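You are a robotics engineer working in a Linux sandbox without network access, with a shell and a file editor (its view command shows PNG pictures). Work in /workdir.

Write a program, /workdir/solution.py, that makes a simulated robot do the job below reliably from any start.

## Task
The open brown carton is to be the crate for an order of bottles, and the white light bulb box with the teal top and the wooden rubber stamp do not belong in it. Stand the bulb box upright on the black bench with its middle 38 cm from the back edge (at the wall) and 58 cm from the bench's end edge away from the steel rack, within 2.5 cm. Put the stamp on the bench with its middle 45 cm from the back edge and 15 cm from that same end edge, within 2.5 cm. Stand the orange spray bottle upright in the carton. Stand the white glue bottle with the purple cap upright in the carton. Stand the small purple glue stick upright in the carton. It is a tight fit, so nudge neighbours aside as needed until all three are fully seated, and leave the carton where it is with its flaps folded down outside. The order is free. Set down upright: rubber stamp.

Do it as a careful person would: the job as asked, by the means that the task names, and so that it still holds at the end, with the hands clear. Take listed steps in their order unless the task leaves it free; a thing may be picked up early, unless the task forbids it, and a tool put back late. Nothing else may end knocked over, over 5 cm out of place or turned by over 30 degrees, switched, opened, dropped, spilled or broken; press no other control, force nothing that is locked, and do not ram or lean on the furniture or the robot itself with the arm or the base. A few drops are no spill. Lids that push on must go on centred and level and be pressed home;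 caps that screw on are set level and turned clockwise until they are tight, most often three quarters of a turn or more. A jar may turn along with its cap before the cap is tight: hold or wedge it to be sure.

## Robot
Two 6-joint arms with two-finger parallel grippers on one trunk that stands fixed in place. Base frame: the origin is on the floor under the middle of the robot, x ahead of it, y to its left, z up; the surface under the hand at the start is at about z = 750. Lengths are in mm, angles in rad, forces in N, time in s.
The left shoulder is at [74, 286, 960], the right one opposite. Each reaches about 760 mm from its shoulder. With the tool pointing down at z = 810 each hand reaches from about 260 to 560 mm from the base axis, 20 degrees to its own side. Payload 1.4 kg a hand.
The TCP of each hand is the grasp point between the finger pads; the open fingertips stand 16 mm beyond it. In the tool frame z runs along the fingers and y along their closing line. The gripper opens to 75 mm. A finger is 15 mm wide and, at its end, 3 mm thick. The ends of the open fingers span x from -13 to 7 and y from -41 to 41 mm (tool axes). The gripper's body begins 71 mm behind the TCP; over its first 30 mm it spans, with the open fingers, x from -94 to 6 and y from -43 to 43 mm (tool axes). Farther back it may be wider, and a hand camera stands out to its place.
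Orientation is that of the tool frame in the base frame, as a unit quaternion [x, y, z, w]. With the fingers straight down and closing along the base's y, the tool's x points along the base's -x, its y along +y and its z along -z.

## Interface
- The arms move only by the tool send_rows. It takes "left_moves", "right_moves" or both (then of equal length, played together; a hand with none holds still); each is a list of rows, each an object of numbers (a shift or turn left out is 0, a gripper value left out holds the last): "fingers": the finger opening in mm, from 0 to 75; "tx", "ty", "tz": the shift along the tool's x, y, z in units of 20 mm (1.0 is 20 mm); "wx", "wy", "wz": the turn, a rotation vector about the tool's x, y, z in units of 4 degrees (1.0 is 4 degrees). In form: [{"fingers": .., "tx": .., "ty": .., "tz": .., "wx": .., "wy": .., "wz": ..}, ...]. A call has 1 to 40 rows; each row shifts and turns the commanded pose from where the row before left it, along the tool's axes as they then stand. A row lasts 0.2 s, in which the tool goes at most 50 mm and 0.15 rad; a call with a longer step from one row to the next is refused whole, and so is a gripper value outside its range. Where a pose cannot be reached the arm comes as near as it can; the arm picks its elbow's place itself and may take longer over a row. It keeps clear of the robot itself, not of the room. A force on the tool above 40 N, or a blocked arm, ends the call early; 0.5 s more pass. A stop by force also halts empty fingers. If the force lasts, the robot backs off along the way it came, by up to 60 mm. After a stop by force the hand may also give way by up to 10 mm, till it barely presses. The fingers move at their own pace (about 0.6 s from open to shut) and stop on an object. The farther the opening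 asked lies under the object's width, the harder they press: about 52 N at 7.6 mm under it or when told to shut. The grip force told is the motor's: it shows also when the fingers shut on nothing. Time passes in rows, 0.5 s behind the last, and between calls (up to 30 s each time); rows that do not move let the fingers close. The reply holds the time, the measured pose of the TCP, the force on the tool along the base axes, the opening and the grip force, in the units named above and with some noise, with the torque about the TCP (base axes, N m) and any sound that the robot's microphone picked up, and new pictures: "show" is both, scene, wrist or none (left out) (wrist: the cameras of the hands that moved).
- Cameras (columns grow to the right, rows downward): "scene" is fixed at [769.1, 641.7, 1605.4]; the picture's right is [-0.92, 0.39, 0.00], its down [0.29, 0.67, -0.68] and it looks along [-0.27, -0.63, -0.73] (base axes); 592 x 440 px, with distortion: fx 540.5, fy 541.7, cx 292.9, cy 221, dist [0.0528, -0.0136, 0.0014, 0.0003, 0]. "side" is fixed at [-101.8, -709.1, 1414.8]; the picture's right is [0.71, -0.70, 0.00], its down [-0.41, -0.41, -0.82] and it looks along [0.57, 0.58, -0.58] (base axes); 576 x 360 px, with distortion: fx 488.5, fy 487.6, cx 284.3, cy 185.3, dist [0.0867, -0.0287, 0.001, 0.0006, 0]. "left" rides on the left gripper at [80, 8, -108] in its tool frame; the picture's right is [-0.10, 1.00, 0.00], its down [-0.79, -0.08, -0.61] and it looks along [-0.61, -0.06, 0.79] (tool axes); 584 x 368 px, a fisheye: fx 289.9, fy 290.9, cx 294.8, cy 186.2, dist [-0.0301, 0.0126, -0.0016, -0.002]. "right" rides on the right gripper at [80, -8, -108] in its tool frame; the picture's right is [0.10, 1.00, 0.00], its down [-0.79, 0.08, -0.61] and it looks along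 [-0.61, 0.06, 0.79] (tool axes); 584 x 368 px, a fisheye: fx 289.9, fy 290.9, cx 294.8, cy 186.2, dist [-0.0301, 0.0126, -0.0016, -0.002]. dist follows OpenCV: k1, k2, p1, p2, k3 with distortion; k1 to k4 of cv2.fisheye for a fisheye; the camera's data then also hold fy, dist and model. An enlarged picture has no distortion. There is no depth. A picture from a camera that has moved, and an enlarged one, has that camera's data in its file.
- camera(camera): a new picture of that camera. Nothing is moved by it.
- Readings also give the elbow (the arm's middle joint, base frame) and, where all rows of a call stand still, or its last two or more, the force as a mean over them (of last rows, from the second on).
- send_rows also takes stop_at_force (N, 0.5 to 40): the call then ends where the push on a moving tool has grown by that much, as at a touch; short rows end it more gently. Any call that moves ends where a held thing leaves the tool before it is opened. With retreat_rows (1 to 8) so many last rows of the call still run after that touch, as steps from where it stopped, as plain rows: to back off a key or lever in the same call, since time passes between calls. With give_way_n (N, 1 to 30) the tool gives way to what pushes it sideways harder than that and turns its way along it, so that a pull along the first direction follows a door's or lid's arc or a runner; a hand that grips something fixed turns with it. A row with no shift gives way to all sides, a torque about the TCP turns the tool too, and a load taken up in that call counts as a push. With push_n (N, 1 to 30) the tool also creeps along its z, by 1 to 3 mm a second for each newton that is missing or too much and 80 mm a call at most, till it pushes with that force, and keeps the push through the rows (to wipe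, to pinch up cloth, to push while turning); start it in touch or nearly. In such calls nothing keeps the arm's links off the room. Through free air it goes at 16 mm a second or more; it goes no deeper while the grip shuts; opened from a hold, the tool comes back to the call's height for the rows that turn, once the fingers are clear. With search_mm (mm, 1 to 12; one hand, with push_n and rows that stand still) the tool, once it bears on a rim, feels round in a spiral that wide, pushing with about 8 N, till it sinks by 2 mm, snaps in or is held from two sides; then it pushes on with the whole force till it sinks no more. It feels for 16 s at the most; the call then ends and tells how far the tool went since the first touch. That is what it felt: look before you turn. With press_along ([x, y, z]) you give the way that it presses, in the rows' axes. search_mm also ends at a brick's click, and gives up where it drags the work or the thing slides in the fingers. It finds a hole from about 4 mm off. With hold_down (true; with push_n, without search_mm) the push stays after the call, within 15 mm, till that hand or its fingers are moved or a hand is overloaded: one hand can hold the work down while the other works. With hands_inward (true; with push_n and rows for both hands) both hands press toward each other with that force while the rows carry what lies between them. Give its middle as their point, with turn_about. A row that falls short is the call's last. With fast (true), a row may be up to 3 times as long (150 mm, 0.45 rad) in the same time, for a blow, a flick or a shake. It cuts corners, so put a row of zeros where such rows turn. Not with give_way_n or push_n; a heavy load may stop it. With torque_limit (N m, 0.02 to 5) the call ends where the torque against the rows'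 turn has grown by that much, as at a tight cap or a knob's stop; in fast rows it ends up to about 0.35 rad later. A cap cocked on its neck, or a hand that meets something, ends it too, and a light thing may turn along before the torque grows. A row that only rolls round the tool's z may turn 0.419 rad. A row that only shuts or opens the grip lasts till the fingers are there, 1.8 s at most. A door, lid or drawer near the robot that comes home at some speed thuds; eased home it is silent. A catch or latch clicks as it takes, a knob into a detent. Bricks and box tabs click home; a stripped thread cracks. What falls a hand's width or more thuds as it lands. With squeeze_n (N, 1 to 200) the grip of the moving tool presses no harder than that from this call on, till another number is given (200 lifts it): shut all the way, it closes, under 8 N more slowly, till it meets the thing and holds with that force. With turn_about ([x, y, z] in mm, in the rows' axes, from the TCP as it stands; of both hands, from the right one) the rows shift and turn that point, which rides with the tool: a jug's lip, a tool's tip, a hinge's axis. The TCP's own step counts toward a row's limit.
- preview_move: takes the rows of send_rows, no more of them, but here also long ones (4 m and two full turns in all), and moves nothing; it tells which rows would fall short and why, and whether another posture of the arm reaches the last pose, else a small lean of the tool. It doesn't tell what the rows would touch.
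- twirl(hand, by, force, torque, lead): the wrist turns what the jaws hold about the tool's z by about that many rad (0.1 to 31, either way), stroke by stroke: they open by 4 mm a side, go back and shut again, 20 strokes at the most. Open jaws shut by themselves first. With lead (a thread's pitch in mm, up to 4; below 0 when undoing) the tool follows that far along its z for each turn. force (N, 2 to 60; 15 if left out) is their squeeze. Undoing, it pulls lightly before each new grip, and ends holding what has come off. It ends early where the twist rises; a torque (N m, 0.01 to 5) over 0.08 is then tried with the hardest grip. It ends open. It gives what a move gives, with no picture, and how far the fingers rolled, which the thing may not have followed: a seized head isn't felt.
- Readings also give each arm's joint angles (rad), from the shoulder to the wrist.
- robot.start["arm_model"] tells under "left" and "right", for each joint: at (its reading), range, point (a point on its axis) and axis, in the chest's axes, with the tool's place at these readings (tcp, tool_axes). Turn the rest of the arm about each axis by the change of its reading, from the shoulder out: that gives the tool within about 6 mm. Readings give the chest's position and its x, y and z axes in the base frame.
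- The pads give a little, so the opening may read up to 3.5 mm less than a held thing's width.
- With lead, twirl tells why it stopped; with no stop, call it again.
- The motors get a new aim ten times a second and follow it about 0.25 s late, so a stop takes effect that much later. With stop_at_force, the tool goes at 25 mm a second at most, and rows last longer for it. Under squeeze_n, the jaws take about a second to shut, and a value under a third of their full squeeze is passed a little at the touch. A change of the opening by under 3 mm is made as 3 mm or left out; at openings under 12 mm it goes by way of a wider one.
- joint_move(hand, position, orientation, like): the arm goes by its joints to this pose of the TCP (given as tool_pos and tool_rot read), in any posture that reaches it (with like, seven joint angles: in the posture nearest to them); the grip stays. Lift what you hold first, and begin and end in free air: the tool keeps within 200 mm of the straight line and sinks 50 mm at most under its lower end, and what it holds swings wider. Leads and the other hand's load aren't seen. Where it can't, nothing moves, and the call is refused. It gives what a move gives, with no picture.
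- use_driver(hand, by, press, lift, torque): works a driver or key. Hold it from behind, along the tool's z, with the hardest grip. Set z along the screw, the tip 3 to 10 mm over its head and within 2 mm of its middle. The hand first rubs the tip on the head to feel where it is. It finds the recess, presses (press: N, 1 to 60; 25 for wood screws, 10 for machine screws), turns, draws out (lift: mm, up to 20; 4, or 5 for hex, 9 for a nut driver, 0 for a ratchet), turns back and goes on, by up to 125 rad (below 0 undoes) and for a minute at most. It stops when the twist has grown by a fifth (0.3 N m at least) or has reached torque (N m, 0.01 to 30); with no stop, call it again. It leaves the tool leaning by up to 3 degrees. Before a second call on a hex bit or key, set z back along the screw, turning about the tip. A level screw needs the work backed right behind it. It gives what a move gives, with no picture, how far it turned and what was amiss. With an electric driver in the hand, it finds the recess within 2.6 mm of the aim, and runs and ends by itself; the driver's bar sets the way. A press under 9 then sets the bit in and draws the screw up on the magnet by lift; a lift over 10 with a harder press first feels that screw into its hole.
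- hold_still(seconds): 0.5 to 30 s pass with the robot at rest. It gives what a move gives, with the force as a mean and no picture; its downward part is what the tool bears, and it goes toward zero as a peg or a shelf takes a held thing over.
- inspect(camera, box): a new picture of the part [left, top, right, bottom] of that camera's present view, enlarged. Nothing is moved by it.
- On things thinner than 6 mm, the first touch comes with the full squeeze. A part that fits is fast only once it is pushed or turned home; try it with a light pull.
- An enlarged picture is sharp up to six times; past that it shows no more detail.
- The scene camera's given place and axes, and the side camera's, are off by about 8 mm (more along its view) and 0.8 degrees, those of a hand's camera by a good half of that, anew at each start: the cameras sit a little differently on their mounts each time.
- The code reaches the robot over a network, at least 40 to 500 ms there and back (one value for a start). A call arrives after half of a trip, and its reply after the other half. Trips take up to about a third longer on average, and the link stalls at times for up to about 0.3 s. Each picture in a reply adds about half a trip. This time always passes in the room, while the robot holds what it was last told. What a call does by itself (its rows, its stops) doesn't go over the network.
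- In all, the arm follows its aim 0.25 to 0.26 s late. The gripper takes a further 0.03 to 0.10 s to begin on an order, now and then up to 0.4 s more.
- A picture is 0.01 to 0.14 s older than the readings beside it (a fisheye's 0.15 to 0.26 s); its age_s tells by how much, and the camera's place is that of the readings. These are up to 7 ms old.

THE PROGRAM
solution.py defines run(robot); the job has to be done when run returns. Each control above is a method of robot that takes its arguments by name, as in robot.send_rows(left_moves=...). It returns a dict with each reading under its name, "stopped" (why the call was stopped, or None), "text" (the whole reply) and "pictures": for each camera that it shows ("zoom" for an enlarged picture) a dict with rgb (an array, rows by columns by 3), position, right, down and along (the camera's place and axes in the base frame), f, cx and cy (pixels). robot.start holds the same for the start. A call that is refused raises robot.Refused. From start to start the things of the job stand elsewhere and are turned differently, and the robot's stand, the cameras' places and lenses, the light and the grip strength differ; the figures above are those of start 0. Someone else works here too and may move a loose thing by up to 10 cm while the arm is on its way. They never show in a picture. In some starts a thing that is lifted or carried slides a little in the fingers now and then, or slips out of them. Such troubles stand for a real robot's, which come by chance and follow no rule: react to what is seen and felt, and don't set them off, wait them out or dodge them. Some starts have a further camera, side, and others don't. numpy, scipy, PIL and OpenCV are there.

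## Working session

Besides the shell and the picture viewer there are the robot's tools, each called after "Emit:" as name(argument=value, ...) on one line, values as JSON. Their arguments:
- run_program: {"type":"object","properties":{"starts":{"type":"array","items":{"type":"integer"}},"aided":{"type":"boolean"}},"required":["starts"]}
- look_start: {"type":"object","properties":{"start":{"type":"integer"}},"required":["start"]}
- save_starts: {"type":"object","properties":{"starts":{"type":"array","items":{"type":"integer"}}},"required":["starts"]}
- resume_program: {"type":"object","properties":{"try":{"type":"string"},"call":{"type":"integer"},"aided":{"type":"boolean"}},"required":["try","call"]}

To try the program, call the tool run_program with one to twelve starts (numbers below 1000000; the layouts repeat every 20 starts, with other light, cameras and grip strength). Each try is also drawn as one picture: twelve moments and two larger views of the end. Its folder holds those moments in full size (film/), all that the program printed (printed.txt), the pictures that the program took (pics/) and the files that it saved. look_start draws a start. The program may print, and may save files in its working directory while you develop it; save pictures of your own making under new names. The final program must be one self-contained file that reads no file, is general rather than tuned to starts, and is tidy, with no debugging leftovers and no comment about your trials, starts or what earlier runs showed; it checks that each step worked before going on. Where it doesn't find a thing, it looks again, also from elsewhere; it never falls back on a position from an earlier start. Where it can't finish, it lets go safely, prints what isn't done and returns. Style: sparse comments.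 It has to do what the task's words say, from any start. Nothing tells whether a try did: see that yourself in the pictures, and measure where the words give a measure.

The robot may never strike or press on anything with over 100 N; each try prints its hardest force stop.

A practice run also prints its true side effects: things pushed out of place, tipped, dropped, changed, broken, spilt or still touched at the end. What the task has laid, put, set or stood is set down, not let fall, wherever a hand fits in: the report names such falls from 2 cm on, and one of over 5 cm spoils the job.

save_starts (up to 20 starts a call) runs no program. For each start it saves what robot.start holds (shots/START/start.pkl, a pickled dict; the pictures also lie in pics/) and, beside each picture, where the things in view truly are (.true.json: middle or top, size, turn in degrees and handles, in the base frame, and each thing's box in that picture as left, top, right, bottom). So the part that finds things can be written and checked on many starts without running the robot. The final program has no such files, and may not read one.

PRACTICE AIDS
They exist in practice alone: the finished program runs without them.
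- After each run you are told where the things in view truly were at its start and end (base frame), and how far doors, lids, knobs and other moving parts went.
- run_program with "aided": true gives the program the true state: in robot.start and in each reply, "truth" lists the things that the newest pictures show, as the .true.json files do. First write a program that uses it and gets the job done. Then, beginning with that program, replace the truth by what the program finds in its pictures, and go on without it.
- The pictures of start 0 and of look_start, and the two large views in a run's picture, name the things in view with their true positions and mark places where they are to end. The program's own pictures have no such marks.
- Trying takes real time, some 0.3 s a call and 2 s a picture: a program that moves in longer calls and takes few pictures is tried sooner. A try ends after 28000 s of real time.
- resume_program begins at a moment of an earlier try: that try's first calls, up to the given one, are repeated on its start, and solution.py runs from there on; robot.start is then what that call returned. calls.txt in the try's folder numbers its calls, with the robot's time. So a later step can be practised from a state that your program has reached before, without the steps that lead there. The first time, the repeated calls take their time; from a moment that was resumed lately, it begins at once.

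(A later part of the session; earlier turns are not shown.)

Emit:
run_program(starts=[911598,52112,979434,831610,904419,294224,936260,198707,838933,266005,342737,642029])

```text
start 911598: the program ran to its end; ended at 842 s after 448 calls; force stops 0; side effects: none; picture: runs/034_start911598/film.png
truly, at the start (base frame, mm): light bulb box middle [502.0, -28.0, 808.0], turned -90.0 degrees; black bench top top [810.0, -10.0, 750.0], turned -90.0 degrees; rubber stamp middle [551.0, 21.0, 792.0], turned -90.0 degrees; small spray bottle middle [361.0, 273.0, 862.0], turned -116.0 degrees; glue bottle middle [504.0, -284.0, 837.0], turned -177.0 degrees; glue stick middle [572.0, -143.0, 798.0], turned -20.0 degrees; small spray bottle trigger middle [374.0, 300.0, 930.0], turned to -0.0 degrees (shut 0.0, open 20.0); order carton front flap middle [464.0, -66.0, 843.0], turned to 255.0 degrees (shut 0.0, open 125.0); order carton left flap middle [489.0, 41.0, 846.0], turned to 255.0 degrees (shut 0.0, open 125.0); order carton right flap middle [571.0, -41.0, 846.0], turned to 255.0 degrees (shut 0.0, open 125.0); order carton middle [530.0, 0.0, 810.0], turned -45.0 degrees; order carton back flap middle [596.0, 66.0, 843.0], turned to 255.0 degrees (shut 0.0, open 125.0)
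truly, at the end (base frame, mm): light bulb box middle [722.0, -180.0, 805.0], turned -75.0 degrees; black bench top top [810.0, -10.0, 750.0], turned -90.0 degrees; rubber stamp middle [657.0, 251.0, 789.0], turned 30.0 degrees; small spray bottle middle [505.0, -38.0, 866.0], turned 120.0 degrees; glue bottle middle [552.0, 33.0, 841.0], turned 180.0 degrees; glue stick middle [554.0, -14.0, 802.0], turned 21.0 degrees; small spray bottle trigger middle [521.0, -64.0, 934.0], turned to -0.0 degrees (shut 0.0, open 20.0); order carton front flap middle [464.0, -67.0, 843.0], turned to 255.0 degrees (shut 0.0, open 125.0)
truly, parts that move: small spray bottle trigger turns from 0 (shut) to 20 (open) degrees: -0 at the start, -0 to -0 on the way, -0 at the end; order carton front flap turns from 0 (shut) to 125 (open) degrees: 255 at the start, 255 to 255 on the way, 255 at the end; order carton left flap turns from 0 (shut) to 125 (open) degrees: 255 at the start, 255 to 255 on the way, 255 at the end; order carton right flap turns from 0 (shut) to 125 (open) degrees: 255 at the start, 255 to 255 on the way, 255 at the end; order carton back flap turns from 0 (shut) to 125 (open) degrees: 255 at the start, 255 to 255 on the way, 255 at the end; tape dispenser hub spring slides from 0 (shut) to 3 (open) mm: 1.1 at the start, 1.1 to 1.1 on the way, 1.1 at the end; top bench pedestal drawer slides from 0 (shut) to 335 (open) mm: 0 at the start, 0 to 0 on the way, 0 at the end; tape dispenser guard turns from 10 (shut) to 80 (open) degrees: 0 at the start, 0 to 0 on the way, 0 at the end
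All done.

start 52112: the program ran to its end; ended at 557 s after 299 calls; force stops 0; side effects: none; picture: runs/034_start52112/film.png
truly, at the start (base frame, mm): light bulb box middle [402.0, -78.0, 808.0], turned -90.0 degrees; black bench top top [710.0, -60.0, 750.0], turned -90.0 degrees; rubber stamp middle [451.0, -29.0, 792.0], turned -90.0 degrees; small spray bottle middle [323.0, 241.0, 862.0], turned -103.0 degrees; order carton top [430.0, -50.0, 754.0], turned -45.0 degrees; glue bottle middle [434.0, -415.0, 837.0], turned -42.0 degrees; glue stick middle [510.0, -432.0, 798.0], turned -125.0 degrees; order carton front flap middle [364.0, -116.0, 843.0], turned to 255.0 degrees (shut 0.0, open 125.0); order carton left flap middle [389.0, -9.0, 846.0], turned to 255.0 degrees (shut 0.0, open 125.0); small spray bottle trigger middle [330.0, 271.0, 930.0], turned to -0.0 degrees (shut 0.0, open 20.0); order carton right flap middle [471.0, -91.0, 846.0], turned to 255.0 degrees (shut 0.0, open 125.0); order carton middle [430.0, -50.0, 810.0], turned -45.0 degrees; order carton back flap middle [496.0, 16.0, 843.0], turned to 255.0 degrees (shut 0.0, open 125.0); sponge middle [540.0, -515.0, 766.0]
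truly, at the end (base frame, mm): light bulb box middle [617.0, -229.0, 805.0], turned -164.0 degrees; black bench top top [710.0, -60.0, 750.0], turned -90.0 degrees; rubber stamp middle [550.0, 199.0, 789.0], turned -61.0 degrees; small spray bottle middle [465.0, -24.0, 866.0], turned -180.0 degrees; glue bottle middle [390.0, -85.0, 841.0], turned -45.0 degrees; glue stick middle [442.0, -74.0, 802.0], turned -69.0 degrees; order carton front flap middle [364.0, -116.0, 843.0], turned to 255.0 degrees (shut 0.0, open 125.0); order carton right flap middle [471.0, -91.0, 846.0], turned to 255.0 degrees (shut 0.0, open 125.0); small spray bottle trigger middle [495.0, -24.0, 934.0], turned to -0.0 degrees (shut 0.0, open 20.0); order carton left flap middle [389.0, -9.0, 846.0], turned to 255.0 degrees (shut 0.0, open 125.0)
truly, parts that move: order carton front flap turns from 0 (shut) to 125 (open) degrees: 255 at the start, 255 to 255 on the way, 255 at the end; order carton left flap turns from 0 (shut) to 125 (open) degrees: 255 at the start, 255 to 255 on the way, 255 at the end; small spray bottle trigger turns from 0 (shut) to 20 (open) degrees: -0 at the start, -0 to -0 on the way, -0 at the end; order carton right flap turns from 0 (shut) to 125 (open) degrees: 255 at the start, 255 to 255 on the way, 255 at the end; order carton back flap turns from 0 (shut) to 125 (open) degrees: 255 at the start, 255 to 255 on the way, 255 at the end; tape dispenser hub spring slides from 0 (shut) to 3 (open) mm: 1.1 at the start, 1.1 to 1.1 on the way, 1.1 at the end; tape dispenser guard turns from 10 (shut) to 80 (open) degrees: 0 at the start, 0 to 0 on the way, 0 at the end
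All done.

start 979434: the program ran to its end; ended at 599 s after 387 calls; force stops 0; side effects: none; picture: runs/034_start979434/film.png
truly, at the start (base frame, mm): light bulb box middle [402.0, -28.0, 808.0], turned -90.0 degrees; black bench top top [710.0, -10.0, 750.0], turned -90.0 degrees; rubber stamp middle [451.0, 21.0, 792.0], turned -90.0 degrees; small spray bottle middle [317.0, 258.0, 862.0], turned 161.0 degrees; glue bottle middle [286.0, -220.0, 837.0], turned -61.0 degrees; glue stick middle [489.0, -163.0, 798.0], turned -74.0 degrees; order carton left flap middle [389.0, 41.0, 846.0], turned to 255.0 degrees (shut 0.0, open 125.0); small spray bottle trigger middle [346.0, 249.0, 930.0], turned to -0.0 degrees (shut 0.0, open 20.0); order carton front flap middle [364.0, -66.0, 843.0], turned to 255.0 degrees (shut 0.0, open 125.0); order carton back flap middle [496.0, 66.0, 843.0], turned to 255.0 degrees (shut 0.0, open 125.0); order carton middle [430.0, 0.0, 810.0], turned -45.0 degrees; order carton right flap middle [471.0, -41.0, 846.0], turned to 255.0 degrees (shut 0.0, open 125.0); sponge middle [540.0, -465.0, 766.0]
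truly, at the end (base frame, mm): light bulb box middle [621.0, -176.0, 805.0], turned -75.0 degrees; black bench top top [710.0, -10.0, 750.0], turned -90.0 degrees; rubber stamp middle [557.0, 250.0, 789.0], turned -60.0 degrees; small spray bottle middle [407.0, -37.0, 866.0], turned 105.0 degrees; glue bottle middle [459.0, 33.0, 841.0], turned -14.0 degrees; glue stick middle [454.0, -13.0, 802.0], turned -100.0 degrees; small spray bottle trigger middle [415.0, -67.0, 934.0], turned to -0.0 degrees (shut 0.0, open 20.0); order carton front flap middle [364.0, -66.0, 843.0], turned to 255.0 degrees (shut 0.0, open 125.0); order carton left flap middle [389.0, 41.0, 846.0], turned to 255.0 degrees (shut 0.0, open 125.0); sponge middle [540.0, -465.0, 766.0]; order carton right flap middle [471.0, -41.0, 846.0], turned to 255.0 degrees (shut 0.0, open 125.0)
truly, parts that move: order carton left flap turns from 0 (shut) to 125 (open) degrees: 255 at the start, 255 to 255 on the way, 255 at the end; small spray bottle trigger turns from 0 (shut) to 20 (open) degrees: -0 at the start, -0 to -0 on the way, -0 at the end; order carton front flap turns from 0 (shut) to 125 (open) degrees: 255 at the start, 255 to 255 on the way, 255 at the end; order carton back flap turns from 0 (shut) to 125 (open) degrees: 255 at the start, 255 to 255 on the way, 255 at the end; order carton right flap turns from 0 (shut) to 125 (open) degrees: 255 at the start, 255 to 255 on the way, 255 at the end; tape dispenser hub spring slides from 0 (shut) to 3 (open) mm: 1.1 at the start, 1.1 to 1.1 on the way, 1.1 at the end; tape dispenser guard turns from 10 (shut) to 80 (open) degrees: 0 at the start, 0 to 0 on the way, 0 at the end
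Trouble: stopped in row 6 (left hand): the held thing left the tool; the commanded pose is now the measured one.
All done.

start 831610: the program ran to its end; ended at 493 s after 290 calls; force stops 0; side effects: none; picture: runs/034_start831610/film.png
truly, at the start (base frame, mm): light bulb box middle [352.0, -28.0, 808.0], turned -90.0 degrees; black bench top top [660.0, -10.0, 750.0], turned -90.0 degrees; rubber stamp middle [401.0, 21.0, 792.0], turned -90.0 degrees; small spray bottle middle [368.0, 186.0, 862.0], turned 67.0 degrees; glue bottle middle [250.0, -317.0, 837.0], turned -136.0 degrees; glue stick middle [429.0, -303.0, 798.0], turned 31.0 degrees; small spray bottle trigger middle [356.0, 158.0, 930.0], turned to -0.0 degrees (shut 0.0, open 20.0); order carton front flap middle [314.0, -66.0, 843.0], turned to 255.0 degrees (shut 0.0, open 125.0); order carton left flap middle [339.0, 41.0, 846.0], turned to 255.0 degrees (shut 0.0, open 125.0); order carton right flap middle [421.0, -41.0, 846.0], turned to 255.0 degrees (shut 0.0, open 125.0); order carton back flap middle [446.0, 66.0, 843.0], turned to 255.0 degrees (shut 0.0, open 125.0); order carton middle [380.0, 0.0, 810.0], turned -45.0 degrees; sponge middle [490.0, -465.0, 766.0]
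truly, at the end (base frame, mm): light bulb box middle [564.0, -179.0, 805.0], turned -165.0 degrees; black bench top top [660.0, -10.0, 750.0], turned -90.0 degrees; rubber stamp middle [502.0, 250.0, 789.0], turned -76.0 degrees; small spray bottle middle [408.0, 14.0, 866.0], turned 90.0 degrees; glue bottle middle [346.0, -33.0, 841.0], turned -29.0 degrees; glue stick middle [358.0, 12.0, 802.0], turned -37.0 degrees; order carton front flap middle [314.0, -66.0, 843.0], turned to 255.0 degrees (shut 0.0, open 125.0); small spray bottle trigger middle [408.0, -16.0, 934.0], turned to -0.0 degrees (shut 0.0, open 20.0); sponge middle [490.0, -465.0, 766.0]; order carton left flap middle [339.0, 41.0, 846.0], turned to 255.0 degrees (shut 0.0, open 125.0); order carton right flap middle [421.0, -41.0, 846.0], turned to 255.0 degrees (shut 0.0, open 125.0); order carton back flap middle [446.0, 66.0, 843.0], turned to 255.0 degrees (shut 0.0, open 125.0)
truly, parts that move: small spray bottle trigger turns from 0 (shut) to 20 (open) degrees: -0 at the start, -0 to -0 on the way, -0 at the end; order carton front flap turns from 0 (shut) to 125 (open) degrees: 255 at the start, 255 to 255 on the way, 255 at the end; order carton left flap turns from 0 (shut) to 125 (open) degrees: 255 at the start, 255 to 255 on the way, 255 at the end; order carton right flap turns from 0 (shut) to 125 (open) degrees: 255 at the start, 255 to 255 on the way, 255 at the end; order carton back flap turns from 0 (shut) to 125 (open) degrees: 255 at the start, 255 to 255 on the way, 255 at the end; tape dispenser hub spring slides from 0 (shut) to 3 (open) mm: 1.1 at the start, 1.1 to 1.1 on the way, 1.1 at the end; tape dispenser guard turns from 10 (shut) to 80 (open) degrees: 0 at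 the start, 0 to 0 on the way, 0 at the end; tape dispenser roller turns from 0 (shut) to 360 (open) degrees: -0 at the start, -0 to -0 on the way, -0 at the end
All done.

start 904419: the program ran to its end; ended at 703 s after 451 calls; force stops 0; side effects: none; picture: runs/034_start904419/film.png
truly, at the start (base frame, mm): light bulb box middle [502.0, 22.0, 808.0], turned -90.0 degrees; black bench top top [810.0, 40.0, 750.0], turned -90.0 degrees; rubber stamp middle [551.0, 71.0, 792.0], turned -90.0 degrees; small spray bottle middle [517.0, 360.0, 862.0], turned -161.0 degrees; order carton top [530.0, 50.0, 754.0], turned -45.0 degrees; glue bottle middle [424.0, -238.0, 837.0], turned -98.0 degrees; glue stick middle [643.0, -154.0, 798.0], turned -168.0 degrees; order carton left flap middle [489.0, 91.0, 846.0], turned to 255.0 degrees (shut 0.0, open 125.0); order carton front flap middle [464.0, -16.0, 843.0], turned to 255.0 degrees (shut 0.0, open 125.0); small spray bottle trigger middle [546.0, 370.0, 930.0], turned to -0.0 degrees (shut 0.0, open 20.0); order carton back flap middle [596.0, 116.0, 843.0], turned to 255.0 degrees (shut 0.0, open 125.0); order carton middle [530.0, 50.0, 810.0], turned -45.0 degrees; order carton right flap middle [571.0, 9.0, 846.0], turned to 255.0 degrees (shut 0.0, open 125.0)
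truly, at the end (base frame, mm): light bulb box middle [721.0, -129.0, 805.0], turned -75.0 degrees; black bench top top [810.0, 40.0, 750.0], turned -90.0 degrees; rubber stamp middle [648.0, 302.0, 789.0], turned -30.0 degrees; small spray bottle middle [568.0, 76.0, 866.0], turned 165.0 degrees; glue bottle middle [492.0, 18.0, 841.0], turned -45.0 degrees; glue stick middle [546.0, 26.0, 802.0], turned -128.0 degrees; order carton left flap middle [487.0, 89.0, 846.0], turned to 255.0 degrees (shut 0.0, open 125.0)
truly, parts that move: order carton left flap turns from 0 (shut) to 125 (open) degrees: 255 at the start, 255 to 255 on the way, 255 at the end; order carton front flap turns from 0 (shut) to 125 (open) degrees: 255 at the start, 255 to 255 on the way, 255 at the end; small spray bottle trigger turns from 0 (shut) to 20 (open) degrees: -0 at the start, -0 to -0 on the way, -0 at the end; order carton back flap turns from 0 (shut) to 125 (open) degrees: 255 at the start, 255 to 255 on the way, 255 at the end; order carton right flap turns from 0 (shut) to 125 (open) degrees: 255 at the start, 255 to 255 on the way, 255 at the end; tape dispenser hub spring slides from 0 (shut) to 3 (open) mm: 1.1 at the start, 1.1 to 1.1 on the way, 1.1 at the end; tape dispenser guard turns from 10 (shut) to 80 (open) degrees: 0 at the start, 0 to 0 on the way, 0 at the end
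All done.

start 294224: the program ran to its end; ended at 627 s after 302 calls; force stops 0; side effects: none; picture: runs/034_start294224/film.png
truly, at the start (base frame, mm): light bulb box middle [452.0, -28.0, 808.0], turned -90.0 degrees; black bench top top [760.0, -10.0, 750.0], turned -90.0 degrees; rubber stamp middle [501.0, 21.0, 792.0], turned -90.0 degrees; small spray bottle middle [453.0, 244.0, 862.0], turned 71.0 degrees; glue bottle middle [357.0, -296.0, 837.0], turned 138.0 degrees; glue stick middle [568.0, -132.0, 798.0], turned 86.0 degrees; order carton front flap middle [414.0, -66.0, 843.0], turned to 255.0 degrees (shut 0.0, open 125.0); small spray bottle trigger middle [443.0, 215.0, 930.0], turned to -0.0 degrees (shut 0.0, open 20.0); order carton left flap middle [439.0, 41.0, 846.0], turned to 255.0 degrees (shut 0.0, open 125.0); order carton right flap middle [521.0, -41.0, 846.0], turned to 255.0 degrees (shut 0.0, open 125.0); order carton middle [480.0, 0.0, 810.0], turned -45.0 degrees; order carton back flap middle [546.0, 66.0, 843.0], turned to 255.0 degrees (shut 0.0, open 125.0)
truly, at the end (base frame, mm): light bulb box middle [669.0, -177.0, 805.0], turned -164.0 degrees; black bench top top [760.0, -10.0, 750.0], turned -90.0 degrees; rubber stamp middle [591.0, 254.0, 789.0], turned -90.0 degrees; small spray bottle middle [498.0, 25.0, 866.0], turned 1.0 degrees; glue bottle middle [450.0, -31.0, 841.0], turned 121.0 degrees; glue stick middle [496.0, -27.0, 802.0], turned 82.0 degrees; order carton front flap middle [413.0, -67.0, 843.0], turned to 255.0 degrees (shut 0.0, open 125.0); small spray bottle trigger middle [467.0, 24.0, 934.0], turned to -0.0 degrees (shut 0.0, open 20.0)
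truly, parts that move: order carton front flap turns from 0 (shut) to 125 (open) degrees: 255 at the start, 255 to 255 on the way, 255 at the end; small spray bottle trigger turns from 0 (shut) to 20 (open) degrees: -0 at the start, -0 to -0 on the way, -0 at the end; order carton left flap turns from 0 (shut) to 125 (open) degrees: 255 at the start, 255 to 255 on the way, 255 at the end; order carton right flap turns from 0 (shut) to 125 (open) degrees: 255 at the start, 255 to 255 on the way, 255 at the end; order carton back flap turns from 0 (shut) to 125 (open) degrees: 255 at the start, 255 to 255 on the way, 255 at the end; tape dispenser hub spring slides from 0 (shut) to 3 (open) mm: 1.1 at the start, 1.1 to 1.1 on the way, 1.1 at the end; tape dispenser guard turns from 10 (shut) to 80 (open) degrees: 0 at the start, 0 to 0 on the way, 0 at the end; tape dispenser roller turns from 0 (shut) to 360 (open) degrees: -0 at the start, -0 to -0 on the way, -0 at the end
All done.

start 936260: the program ran to its end; ended at 591 s after 329 calls; force stops 0; side effects: none; picture: runs/034_start936260/film.png
truly, at the start (base frame, mm): light bulb box middle [352.0, -78.0, 808.0], turned -90.0 degrees; black bench top top [660.0, -60.0, 750.0], turned -90.0 degrees; rubber stamp middle [401.0, -29.0, 792.0], turned -90.0 degrees; small spray bottle middle [259.0, 199.0, 862.0], turned 54.0 degrees; order carton top [380.0, -50.0, 754.0], turned -45.0 degrees; glue bottle middle [315.0, -369.0, 837.0], turned 179.0 degrees; glue stick middle [435.0, -395.0, 798.0], turned -2.0 degrees; small spray bottle trigger middle [241.0, 174.0, 930.0], turned to -0.0 degrees (shut 0.0, open 20.0); order carton left flap middle [339.0, -9.0, 846.0], turned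 to 255.0 degrees (shut 0.0, open 125.0); order carton front flap middle [314.0, -116.0, 843.0], turned to 255.0 degrees (shut 0.0, open 125.0); order carton back flap middle [446.0, 16.0, 843.0], turned to 255.0 degrees (shut 0.0, open 125.0); order carton middle [380.0, -50.0, 810.0], turned -45.0 degrees; order carton right flap middle [421.0, -91.0, 846.0], turned to 255.0 degrees (shut 0.0, open 125.0); sponge middle [490.0, -515.0, 766.0]
truly, at the end (base frame, mm): light bulb box middle [567.0, -222.0, 805.0], turned -90.0 degrees; black bench top top [660.0, -60.0, 750.0], turned -90.0 degrees; rubber stamp middle [506.0, 206.0, 789.0], turned -61.0 degrees; small spray bottle middle [395.0, -21.0, 866.0], turned 0.0 degrees; glue bottle middle [347.0, -85.0, 841.0], turned -59.0 degrees; glue stick middle [393.0, -72.0, 802.0], turned -96.0 degrees; order carton front flap middle [315.0, -116.0, 843.0], turned to 255.0 degrees (shut 0.0, open 125.0); small spray bottle trigger middle [364.0, -21.0, 934.0], turned to -0.0 degrees (shut 0.0, open 20.0); order carton right flap middle [421.0, -91.0, 846.0], turned to 255.0 degrees (shut 0.0, open 125.0); order carton left flap middle [339.0, -9.0, 846.0], turned to 255.0 degrees (shut 0.0, open 125.0); sponge middle [490.0, -515.0, 766.0]; order carton middle [380.0, -50.0, 810.0], turned -45.0 degrees
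truly, parts that move: small spray bottle trigger turns from 0 (shut) to 20 (open) degrees: -0 at the start, -0 to -0 on the way, -0 at the end; order carton left flap turns from 0 (shut) to 125 (open) degrees: 255 at the start, 255 to 255 on the way, 255 at the end; order carton front flap turns from 0 (shut) to 125 (open) degrees: 255 at the start, 255 to 255 on the way, 255 at the end; order carton back flap turns from 0 (shut) to 125 (open) degrees: 255 at the start, 255 to 255 on the way, 255 at the end; order carton right flap turns from 0 (shut) to 125 (open) degrees: 255 at the start, 255 to 255 on the way, 255 at the end; tape dispenser guard turns from 10 (shut) to 80 (open) degrees: 0 at the start, 0 to 0 on the way, 0 at the end; tape dispenser hub spring slides from 0 (shut) to 3 (open) mm: 1.1 at the start, 1.1 to 1.1 on the way, 1.1 at the end
Trouble: stopped in row 8 (right hand): the held thing left the tool; the commanded pose is now the measured one.
All done.

start 198707: the program ran to its end; ended at 638 s after 388 calls; force stops 0; side effects: none; picture: runs/034_start198707/film.png
truly, at the start (base frame, mm): light bulb box middle [452.0, 72.0, 808.0], turned -90.0 degrees; black bench top top [760.0, 90.0, 750.0], turned -90.0 degrees; rubber stamp middle [501.0, 121.0, 792.0], turned -90.0 degrees; small spray bottle middle [362.0, 348.0, 862.0], turned -9.0 degrees; order carton top [480.0, 100.0, 754.0], turned -45.0 degrees; glue bottle middle [381.0, -179.0, 837.0], turned -104.0 degrees; glue stick middle [663.0, -271.0, 798.0], turned -69.0 degrees; small spray bottle trigger middle [331.0, 353.0, 930.0], turned to -0.0 degrees (shut 0.0, open 20.0); order carton front flap middle [414.0, 34.0, 843.0], turned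 to 255.0 degrees (shut 0.0, open 125.0); order carton left flap middle [439.0, 141.0, 846.0], turned to 255.0 degrees (shut 0.0, open 125.0); order carton right flap middle [521.0, 59.0, 846.0], turned to 255.0 degrees (shut 0.0, open 125.0); order carton middle [480.0, 100.0, 810.0], turned -45.0 degrees; order carton back flap middle [546.0, 166.0, 843.0], turned to 255.0 degrees (shut 0.0, open 125.0)
truly, at the end (base frame, mm): light bulb box middle [676.0, -80.0, 805.0], turned -60.0 degrees; black bench top top [760.0, 90.0, 750.0], turned -90.0 degrees; rubber stamp middle [608.0, 349.0, 789.0], turned -46.0 degrees; small spray bottle middle [453.0, 83.0, 866.0], turned -75.0 degrees; glue bottle middle [516.0, 133.0, 841.0], turned -31.0 degrees; glue stick middle [505.0, 86.0, 802.0], turned -103.0 degrees; small spray bottle trigger middle [445.0, 112.0, 934.0], turned to -0.0 degrees (shut 0.0, open 20.0); order carton left flap middle [439.0, 141.0, 846.0], turned to 255.0 degrees (shut 0.0, open 125.0); order carton back flap middle [546.0, 166.0, 843.0], turned to 255.0 degrees (shut 0.0, open 125.0)
truly, parts that move: small spray bottle trigger turns from 0 (shut) to 20 (open) degrees: -0 at the start, -0 to -0 on the way, -0 at the end; order carton front flap turns from 0 (shut) to 125 (open) degrees: 255 at the start, 255 to 255 on the way, 255 at the end; order carton left flap turns from 0 (shut) to 125 (open) degrees: 255 at the start, 255 to 255 on the way, 255 at the end; order carton right flap turns from 0 (shut) to 125 (open) degrees: 255 at the start, 255 to 255 on the way, 255 at the end; order carton back flap turns from 0 (shut) to 125 (open) degrees: 255 at the start, 255 to 255 on the way, 255 at the end; tape dispenser hub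 spring slides from 0 (shut) to 3 (open) mm: 1.1 at the start, 1.1 to 1.1 on the way, 1.1 at the end; tape dispenser guard turns from 10 (shut) to 80 (open) degrees: 0 at the start, 0 to 0 on the way, 0 at the end
All done.

start 838933: the program ran to its end; ended at 589 s after 338 calls; force stops 0; side effects: none; picture: runs/034_start838933/film.png
truly, at the start (base frame, mm): light bulb box middle [452.0, -128.0, 808.0], turned -90.0 degrees; black bench top top [760.0, -110.0, 750.0], turned -90.0 degrees; rubber stamp middle [501.0, -79.0, 792.0], turned -90.0 degrees; small spray bottle middle [462.0, 205.0, 862.0], turned -78.0 degrees; order carton top [480.0, -100.0, 754.0], turned -45.0 degrees; glue bottle middle [412.0, -248.0, 837.0], turned 5.0 degrees; glue stick middle [607.0, -471.0, 798.0], turned 83.0 degrees; order carton front flap middle [414.0, -166.0, 843.0], turned to 255.0 degrees (shut 0.0, open 125.0); order carton left flap middle [439.0, -59.0, 846.0], turned to 255.0 degrees (shut 0.0, open 125.0); small spray bottle trigger middle [456.0, 235.0, 930.0], turned to -0.0 degrees (shut 0.0, open 20.0); order carton right flap middle [521.0, -141.0, 846.0], turned to 255.0 degrees (shut 0.0, open 125.0); order carton middle [480.0, -100.0, 810.0], turned -45.0 degrees; order carton back flap middle [546.0, -34.0, 843.0], turned to 255.0 degrees (shut 0.0, open 125.0)
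truly, at the end (base frame, mm): light bulb box middle [671.0, -277.0, 805.0], turned -180.0 degrees; black bench top top [760.0, -110.0, 750.0], turned -90.0 degrees; rubber stamp middle [601.0, 152.0, 789.0], turned -104.0 degrees; small spray bottle middle [497.0, -74.0, 866.0], turned -16.0 degrees; glue bottle middle [443.0, -128.0, 841.0], turned 90.0 degrees; glue stick middle [489.0, -126.0, 802.0], turned 55.0 degrees; order carton front flap middle [414.0, -166.0, 843.0], turned to 255.0 degrees (shut 0.0, open 125.0); small spray bottle trigger middle [468.0, -66.0, 934.0], turned to -0.0 degrees (shut 0.0, open 20.0); order carton right flap middle [521.0, -142.0, 846.0], turned to 255.0 degrees (shut 0.0, open 125.0); order carton left flap middle [439.0, -59.0, 846.0], turned to 255.0 degrees (shut 0.0, open 125.0)
truly, parts that move: order carton front flap turns from 0 (shut) to 125 (open) degrees: 255 at the start, 255 to 255 on the way, 255 at the end; order carton left flap turns from 0 (shut) to 125 (open) degrees: 255 at the start, 255 to 255 on the way, 255 at the end; small spray bottle trigger turns from 0 (shut) to 20 (open) degrees: -0 at the start, -0 to -0 on the way, -0 at the end; order carton right flap turns from 0 (shut) to 125 (open) degrees: 255 at the start, 255 to 255 on the way, 255 at the end; order carton back flap turns from 0 (shut) to 125 (open) degrees: 255 at the start, 255 to 255 on the way, 255 at the end; tape dispenser hub spring slides from 0 (shut) to 3 (open) mm: 1.1 at the start, 1.1 to 1.1 on the way, 1.1 at the end; tape dispenser guard turns from 10 (shut) to 80 (open) degrees: 0 at the start, 0 to 0 on the way, 0 at the end
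All done.

start 266005: the program ran to its end; ended at 543 s after 297 calls; force stops 0; side effects: none; picture: runs/034_start266005/film.png
truly, at the start (base frame, mm): light bulb box middle [352.0, -78.0, 808.0], turned -90.0 degrees; black bench top top [660.0, -60.0, 750.0], turned -90.0 degrees; rubber stamp middle [401.0, -29.0, 792.0], turned -90.0 degrees; small spray bottle middle [391.0, 158.0, 862.0], turned -128.0 degrees; order carton top [380.0, -50.0, 754.0], turned -45.0 degrees; glue bottle middle [335.0, -353.0, 837.0], turned -63.0 degrees; glue stick middle [470.0, -419.0, 798.0], turned 23.0 degrees; order carton left flap middle [339.0, -9.0, 846.0], turned to 255.0 degrees (shut 0.0, open 125.0); small spray bottle trigger middle [410.0, 182.0, 930.0], turned to -0.0 degrees (shut 0.0, open 20.0); order carton front flap middle [314.0, -116.0, 843.0], turned to 255.0 degrees (shut 0.0, open 125.0); order carton back flap middle [446.0, 16.0, 843.0], turned to 255.0 degrees (shut 0.0, open 125.0); order carton middle [380.0, -50.0, 810.0], turned -45.0 degrees; order carton right flap middle [421.0, -91.0, 846.0], turned to 255.0 degrees (shut 0.0, open 125.0); sponge middle [490.0, -515.0, 766.0]
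truly, at the end (base frame, mm): light bulb box middle [565.0, -228.0, 805.0], turned -90.0 degrees; black bench top top [660.0, -60.0, 750.0], turned -90.0 degrees; rubber stamp middle [496.0, 201.0, 789.0], turned -118.0 degrees; small spray bottle middle [358.0, -59.0, 866.0], turned -105.0 degrees; glue bottle middle [411.0, -15.0, 841.0], turned -16.0 degrees; glue stick middle [409.0, -62.0, 802.0], turned -41.0 degrees; order carton front flap middle [314.0, -116.0, 843.0], turned to 255.0 degrees (shut 0.0, open 125.0); small spray bottle trigger middle [366.0, -29.0, 934.0], turned to -0.0 degrees (shut 0.0, open 20.0); order carton right flap middle [421.0, -91.0, 846.0], turned to 255.0 degrees (shut 0.0, open 125.0); sponge middle [490.0, -515.0, 766.0]; order carton left flap middle [339.0, -9.0, 846.0], turned to 255.0 degrees (shut 0.0, open 125.0); order carton middle [380.0, -50.0, 810.0], turned -45.0 degrees
truly, parts that move: order carton left flap turns from 0 (shut) to 125 (open) degrees: 255 at the start, 255 to 255 on the way, 255 at the end; small spray bottle trigger turns from 0 (shut) to 20 (open) degrees: -0 at the start, -0 to -0 on the way, -0 at the end; order carton front flap turns from 0 (shut) to 125 (open) degrees: 255 at the start, 255 to 255 on the way, 255 at the end; order carton back flap turns from 0 (shut) to 125 (open) degrees: 255 at the start, 255 to 255 on the way, 255 at the end; order carton right flap turns from 0 (shut) to 125 (open) degrees: 255 at the start, 255 to 255 on the way, 255 at the end; tape dispenser guard turns from 10 (shut) to 80 (open) degrees: 0 at the start, 0 to 0 on the way, 0 at the end; tape dispenser hub spring slides from 0 (shut) to 3 (open) mm: 1.1 at the start, 1.1 to 1.1 on the way,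 1.1 at the end
All done.

start 342737: the program ran to its end; ended at 578 s after 335 calls; force stops 0; side effects: none; picture: runs/034_start342737/film.png
truly, at the start (base frame, mm): light bulb box middle [402.0, 22.0, 808.0], turned -90.0 degrees; black bench top top [710.0, 40.0, 750.0], turned -90.0 degrees; rubber stamp middle [451.0, 71.0, 792.0], turned -90.0 degrees; small spray bottle middle [369.0, 286.0, 862.0], turned 31.0 degrees; glue bottle middle [256.0, -130.0, 837.0], turned -112.0 degrees; glue stick middle [552.0, -146.0, 798.0], turned -103.0 degrees; small spray bottle trigger middle [342.0, 270.0, 930.0], turned to -0.0 degrees (shut 0.0, open 20.0); order carton left flap middle [389.0, 91.0, 846.0], turned to 255.0 degrees (shut 0.0, open 125.0); order carton front flap middle [364.0, -16.0, 843.0], turned to 255.0 degrees (shut 0.0, open 125.0); order carton back flap middle [496.0, 116.0, 843.0], turned to 255.0 degrees (shut 0.0, open 125.0); order carton middle [430.0, 50.0, 810.0], turned -45.0 degrees; order carton right flap middle [471.0, 9.0, 846.0], turned to 255.0 degrees (shut 0.0, open 125.0); sponge middle [540.0, -415.0, 766.0]
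truly, at the end (base frame, mm): light bulb box middle [619.0, -129.0, 805.0], turned -164.0 degrees; black bench top top [710.0, 40.0, 750.0], turned -90.0 degrees; rubber stamp middle [549.0, 302.0, 789.0], turned -15.0 degrees; small spray bottle middle [451.0, 80.0, 866.0], turned -15.0 degrees; glue bottle middle [398.0, 24.0, 841.0], turned -89.0 degrees; glue stick middle [445.0, 28.0, 802.0], turned -68.0 degrees; small spray bottle trigger middle [421.0, 88.0, 934.0], turned to -0.0 degrees (shut 0.0, open 20.0); order carton left flap middle [389.0, 91.0, 846.0], turned to 255.0 degrees (shut 0.0, open 125.0); order carton back flap middle [496.0, 115.0, 843.0], turned to 255.0 degrees (shut 0.0, open 125.0); order carton front flap middle [364.0, -16.0, 843.0], turned to 255.0 degrees (shut 0.0, open 125.0); sponge middle [540.0, -415.0, 766.0]
truly, parts that move: small spray bottle trigger turns from 0 (shut) to 20 (open) degrees: -0 at the start, -0 to -0 on the way, -0 at the end; order carton left flap turns from 0 (shut) to 125 (open) degrees: 255 at the start, 255 to 255 on the way, 255 at the end; order carton front flap turns from 0 (shut) to 125 (open) degrees: 255 at the start, 255 to 255 on the way, 255 at the end; order carton back flap turns from 0 (shut) to 125 (open) degrees: 255 at the start, 255 to 255 on the way, 255 at the end; order carton right flap turns from 0 (shut) to 125 (open) degrees: 255 at the start, 255 to 255 on the way, 255 at the end; tape dispenser hub spring slides from 0 (shut) to 3 (open) mm: 1.1 at the start, 1.1 to 1.1 on the way, 1.1 at the end; tape dispenser guard turns from 10 (shut) to 80 (open) degrees: 0 at the start, 0 to 0 on the way, 0 at the end
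All done.

start 642029: the program ran to its end; ended at 724 s after 416 calls; force stops 0; side effects: none; picture: runs/034_start642029/film.png
truly, at the start (base frame, mm): light bulb box middle [502.0, -78.0, 808.0], turned -90.0 degrees; black bench top top [810.0, -60.0, 750.0], turned -90.0 degrees; rubber stamp middle [551.0, -29.0, 792.0], turned -90.0 degrees; small spray bottle middle [457.0, 148.0, 862.0], turned -66.0 degrees; glue bottle middle [426.0, -308.0, 837.0], turned 144.0 degrees; glue stick middle [743.0, -291.0, 798.0], turned -148.0 degrees; small spray bottle trigger middle [444.0, 176.0, 930.0], turned to -0.0 degrees (shut 0.0, open 20.0); order carton front flap middle [464.0, -116.0, 843.0], turned to 255.0 degrees (shut 0.0, open 125.0); order carton left flap middle [489.0, -9.0, 846.0], turned to 255.0 degrees (shut 0.0, open 125.0); order carton right flap middle [571.0, -91.0, 846.0], turned to 255.0 degrees (shut 0.0, open 125.0); order carton middle [530.0, -50.0, 810.0], turned -45.0 degrees; order carton back flap middle [596.0, 16.0, 843.0], turned to 255.0 degrees (shut 0.0, open 125.0)
truly, at the end (base frame, mm): light bulb box middle [721.0, -228.0, 805.0], turned 180.0 degrees; black bench top top [810.0, -60.0, 750.0], turned -90.0 degrees; rubber stamp middle [651.0, 199.0, 789.0], turned -61.0 degrees; small spray bottle middle [490.0, -77.0, 866.0], turned -45.0 degrees; glue bottle middle [557.0, -12.0, 841.0], turned 179.0 degrees; glue stick middle [554.0, -60.0, 802.0], turned -173.0 degrees; order carton front flap middle [464.0, -116.0, 843.0], turned to 255.0 degrees (shut 0.0, open 125.0); small spray bottle trigger middle [469.0, -55.0, 934.0], turned to -0.0 degrees (shut 0.0, open 20.0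)
truly, parts that move: small spray bottle trigger turns from 0 (shut) to 20 (open) degrees: -0 at the start, -0 to -0 on the way, -0 at the end; order carton front flap turns from 0 (shut) to 125 (open) degrees: 255 at the start, 255 to 255 on the way, 255 at the end; order carton left flap turns from 0 (shut) to 125 (open) degrees: 255 at the start, 255 to 255 on the way, 255 at the end; order carton right flap turns from 0 (shut) to 125 (open) degrees: 255 at the start, 255 to 255 on the way, 255 at the end; order carton back flap turns from 0 (shut) to 125 (open) degrees: 255 at the start, 255 to 255 on the way, 255 at the end; tape dispenser hub spring slides from 0 (shut) to 3 (open) mm: 1.1 at the start, 1.1 to 1.1 on the way, 1.1 at the end; tape dispenser guard turns from 10 (shut) to 80 (open) degrees: 0 at the start, 0 to 0 on the way, 0 at the end; tape dispenser roller turns from 0 (shut) to 360 (open) degrees: -0 at the start, -0 to -0 on the way, -0 at the end
Trouble: stopped in row 6 (right hand): the held thing left the tool; the commanded pose is now the measured one.
All done.
```

View /workdir/runs/034_start642029/film.png

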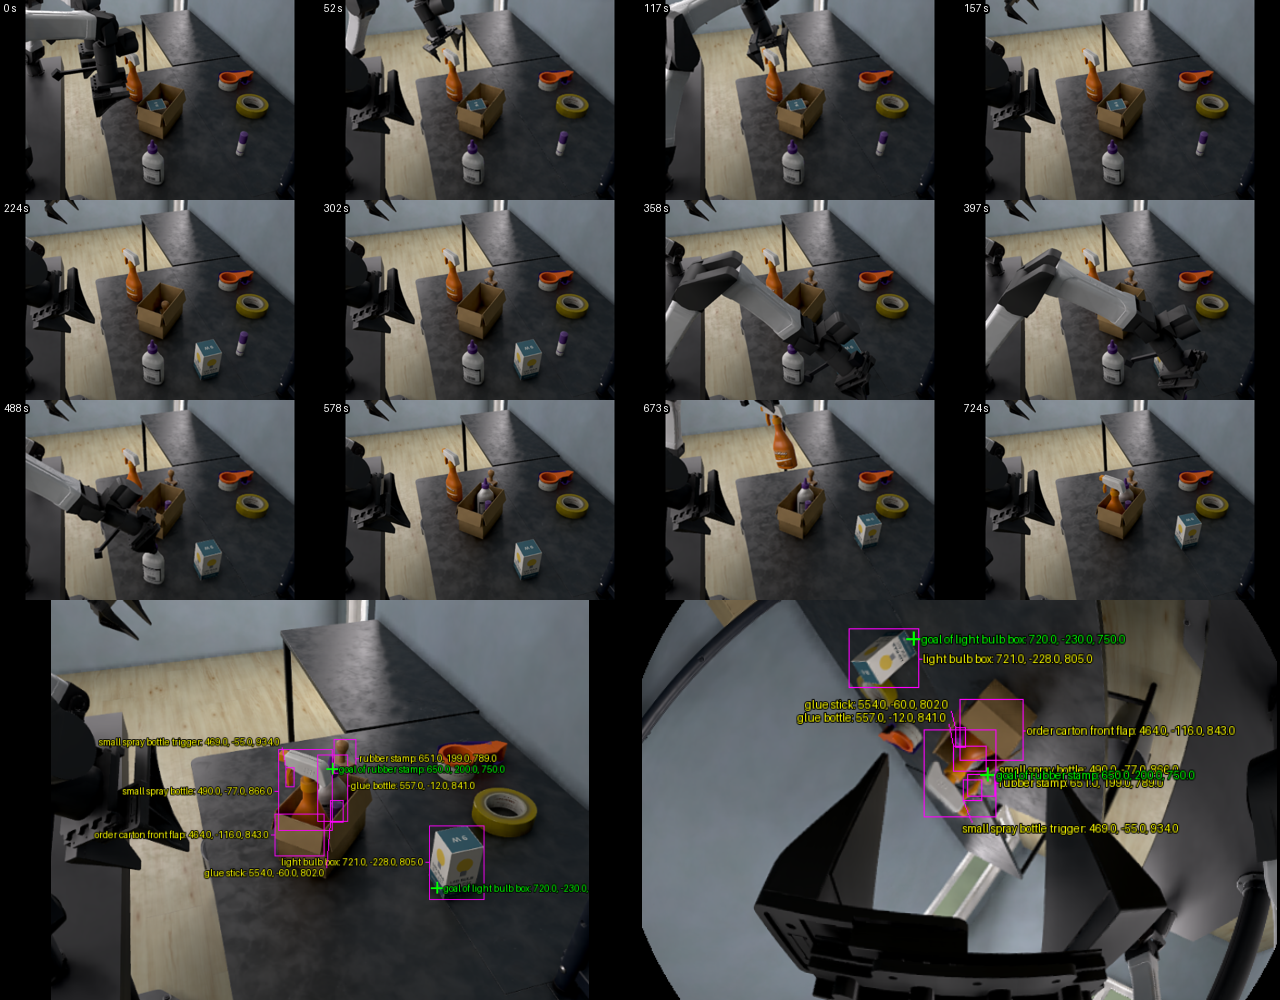

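View /workdir/runs/034_start979434/film.png

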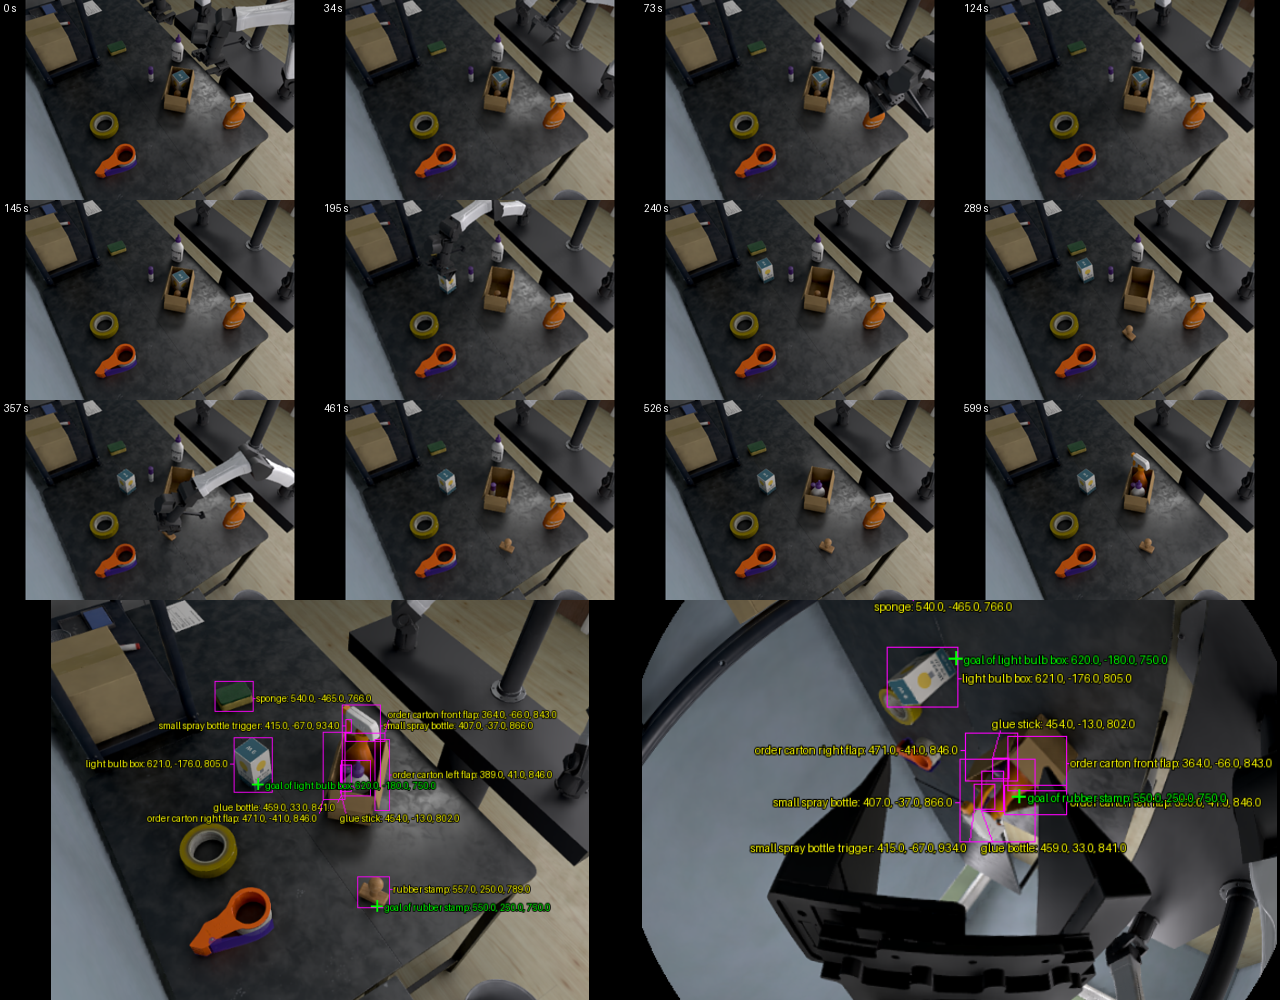

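View /workdir/runs/034_start936260/film.png

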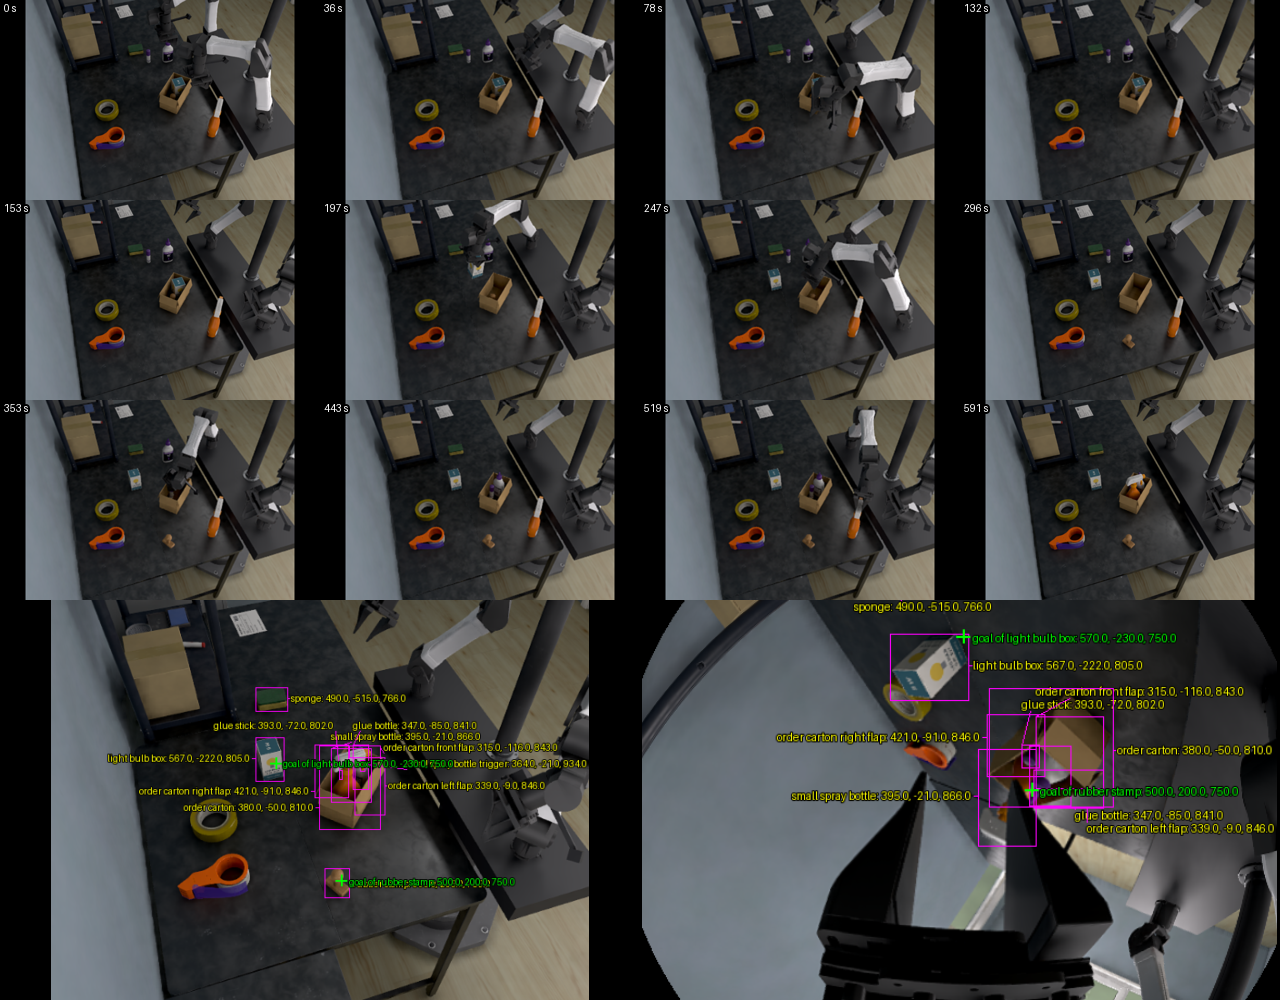

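```bash
cd /workdir; cmp solution.py dev/final_v7.py && echo same; for s in 979434 936260 642029; do echo == $s; grep -n -i -E "stop|left the" runs/034_start$s/calls.txt | head -3; done; ls runs/034_start979434/pics | head -5;  ls runs/034_start979434/pics | wc -l
```

```text
same
== 979434
== 936260
== 642029
000_left.json
000_left.png
000_right.json
000_right.png
000_scene.json
486
```

```bash
cd /workdir && for s in 613381 250362 774123 877006 30728 203511 253175 458196; do echo -n "$s:$((s%20)):$(ls -d runs/*_start$s shots/$s 2>/dev/null | wc -l) "; done
```

```text
613381:1:0 250362:2:0 774123:3:0 877006:6:0 30728:8:0 203511:11:0 253175:15:0 458196:16:0 
```

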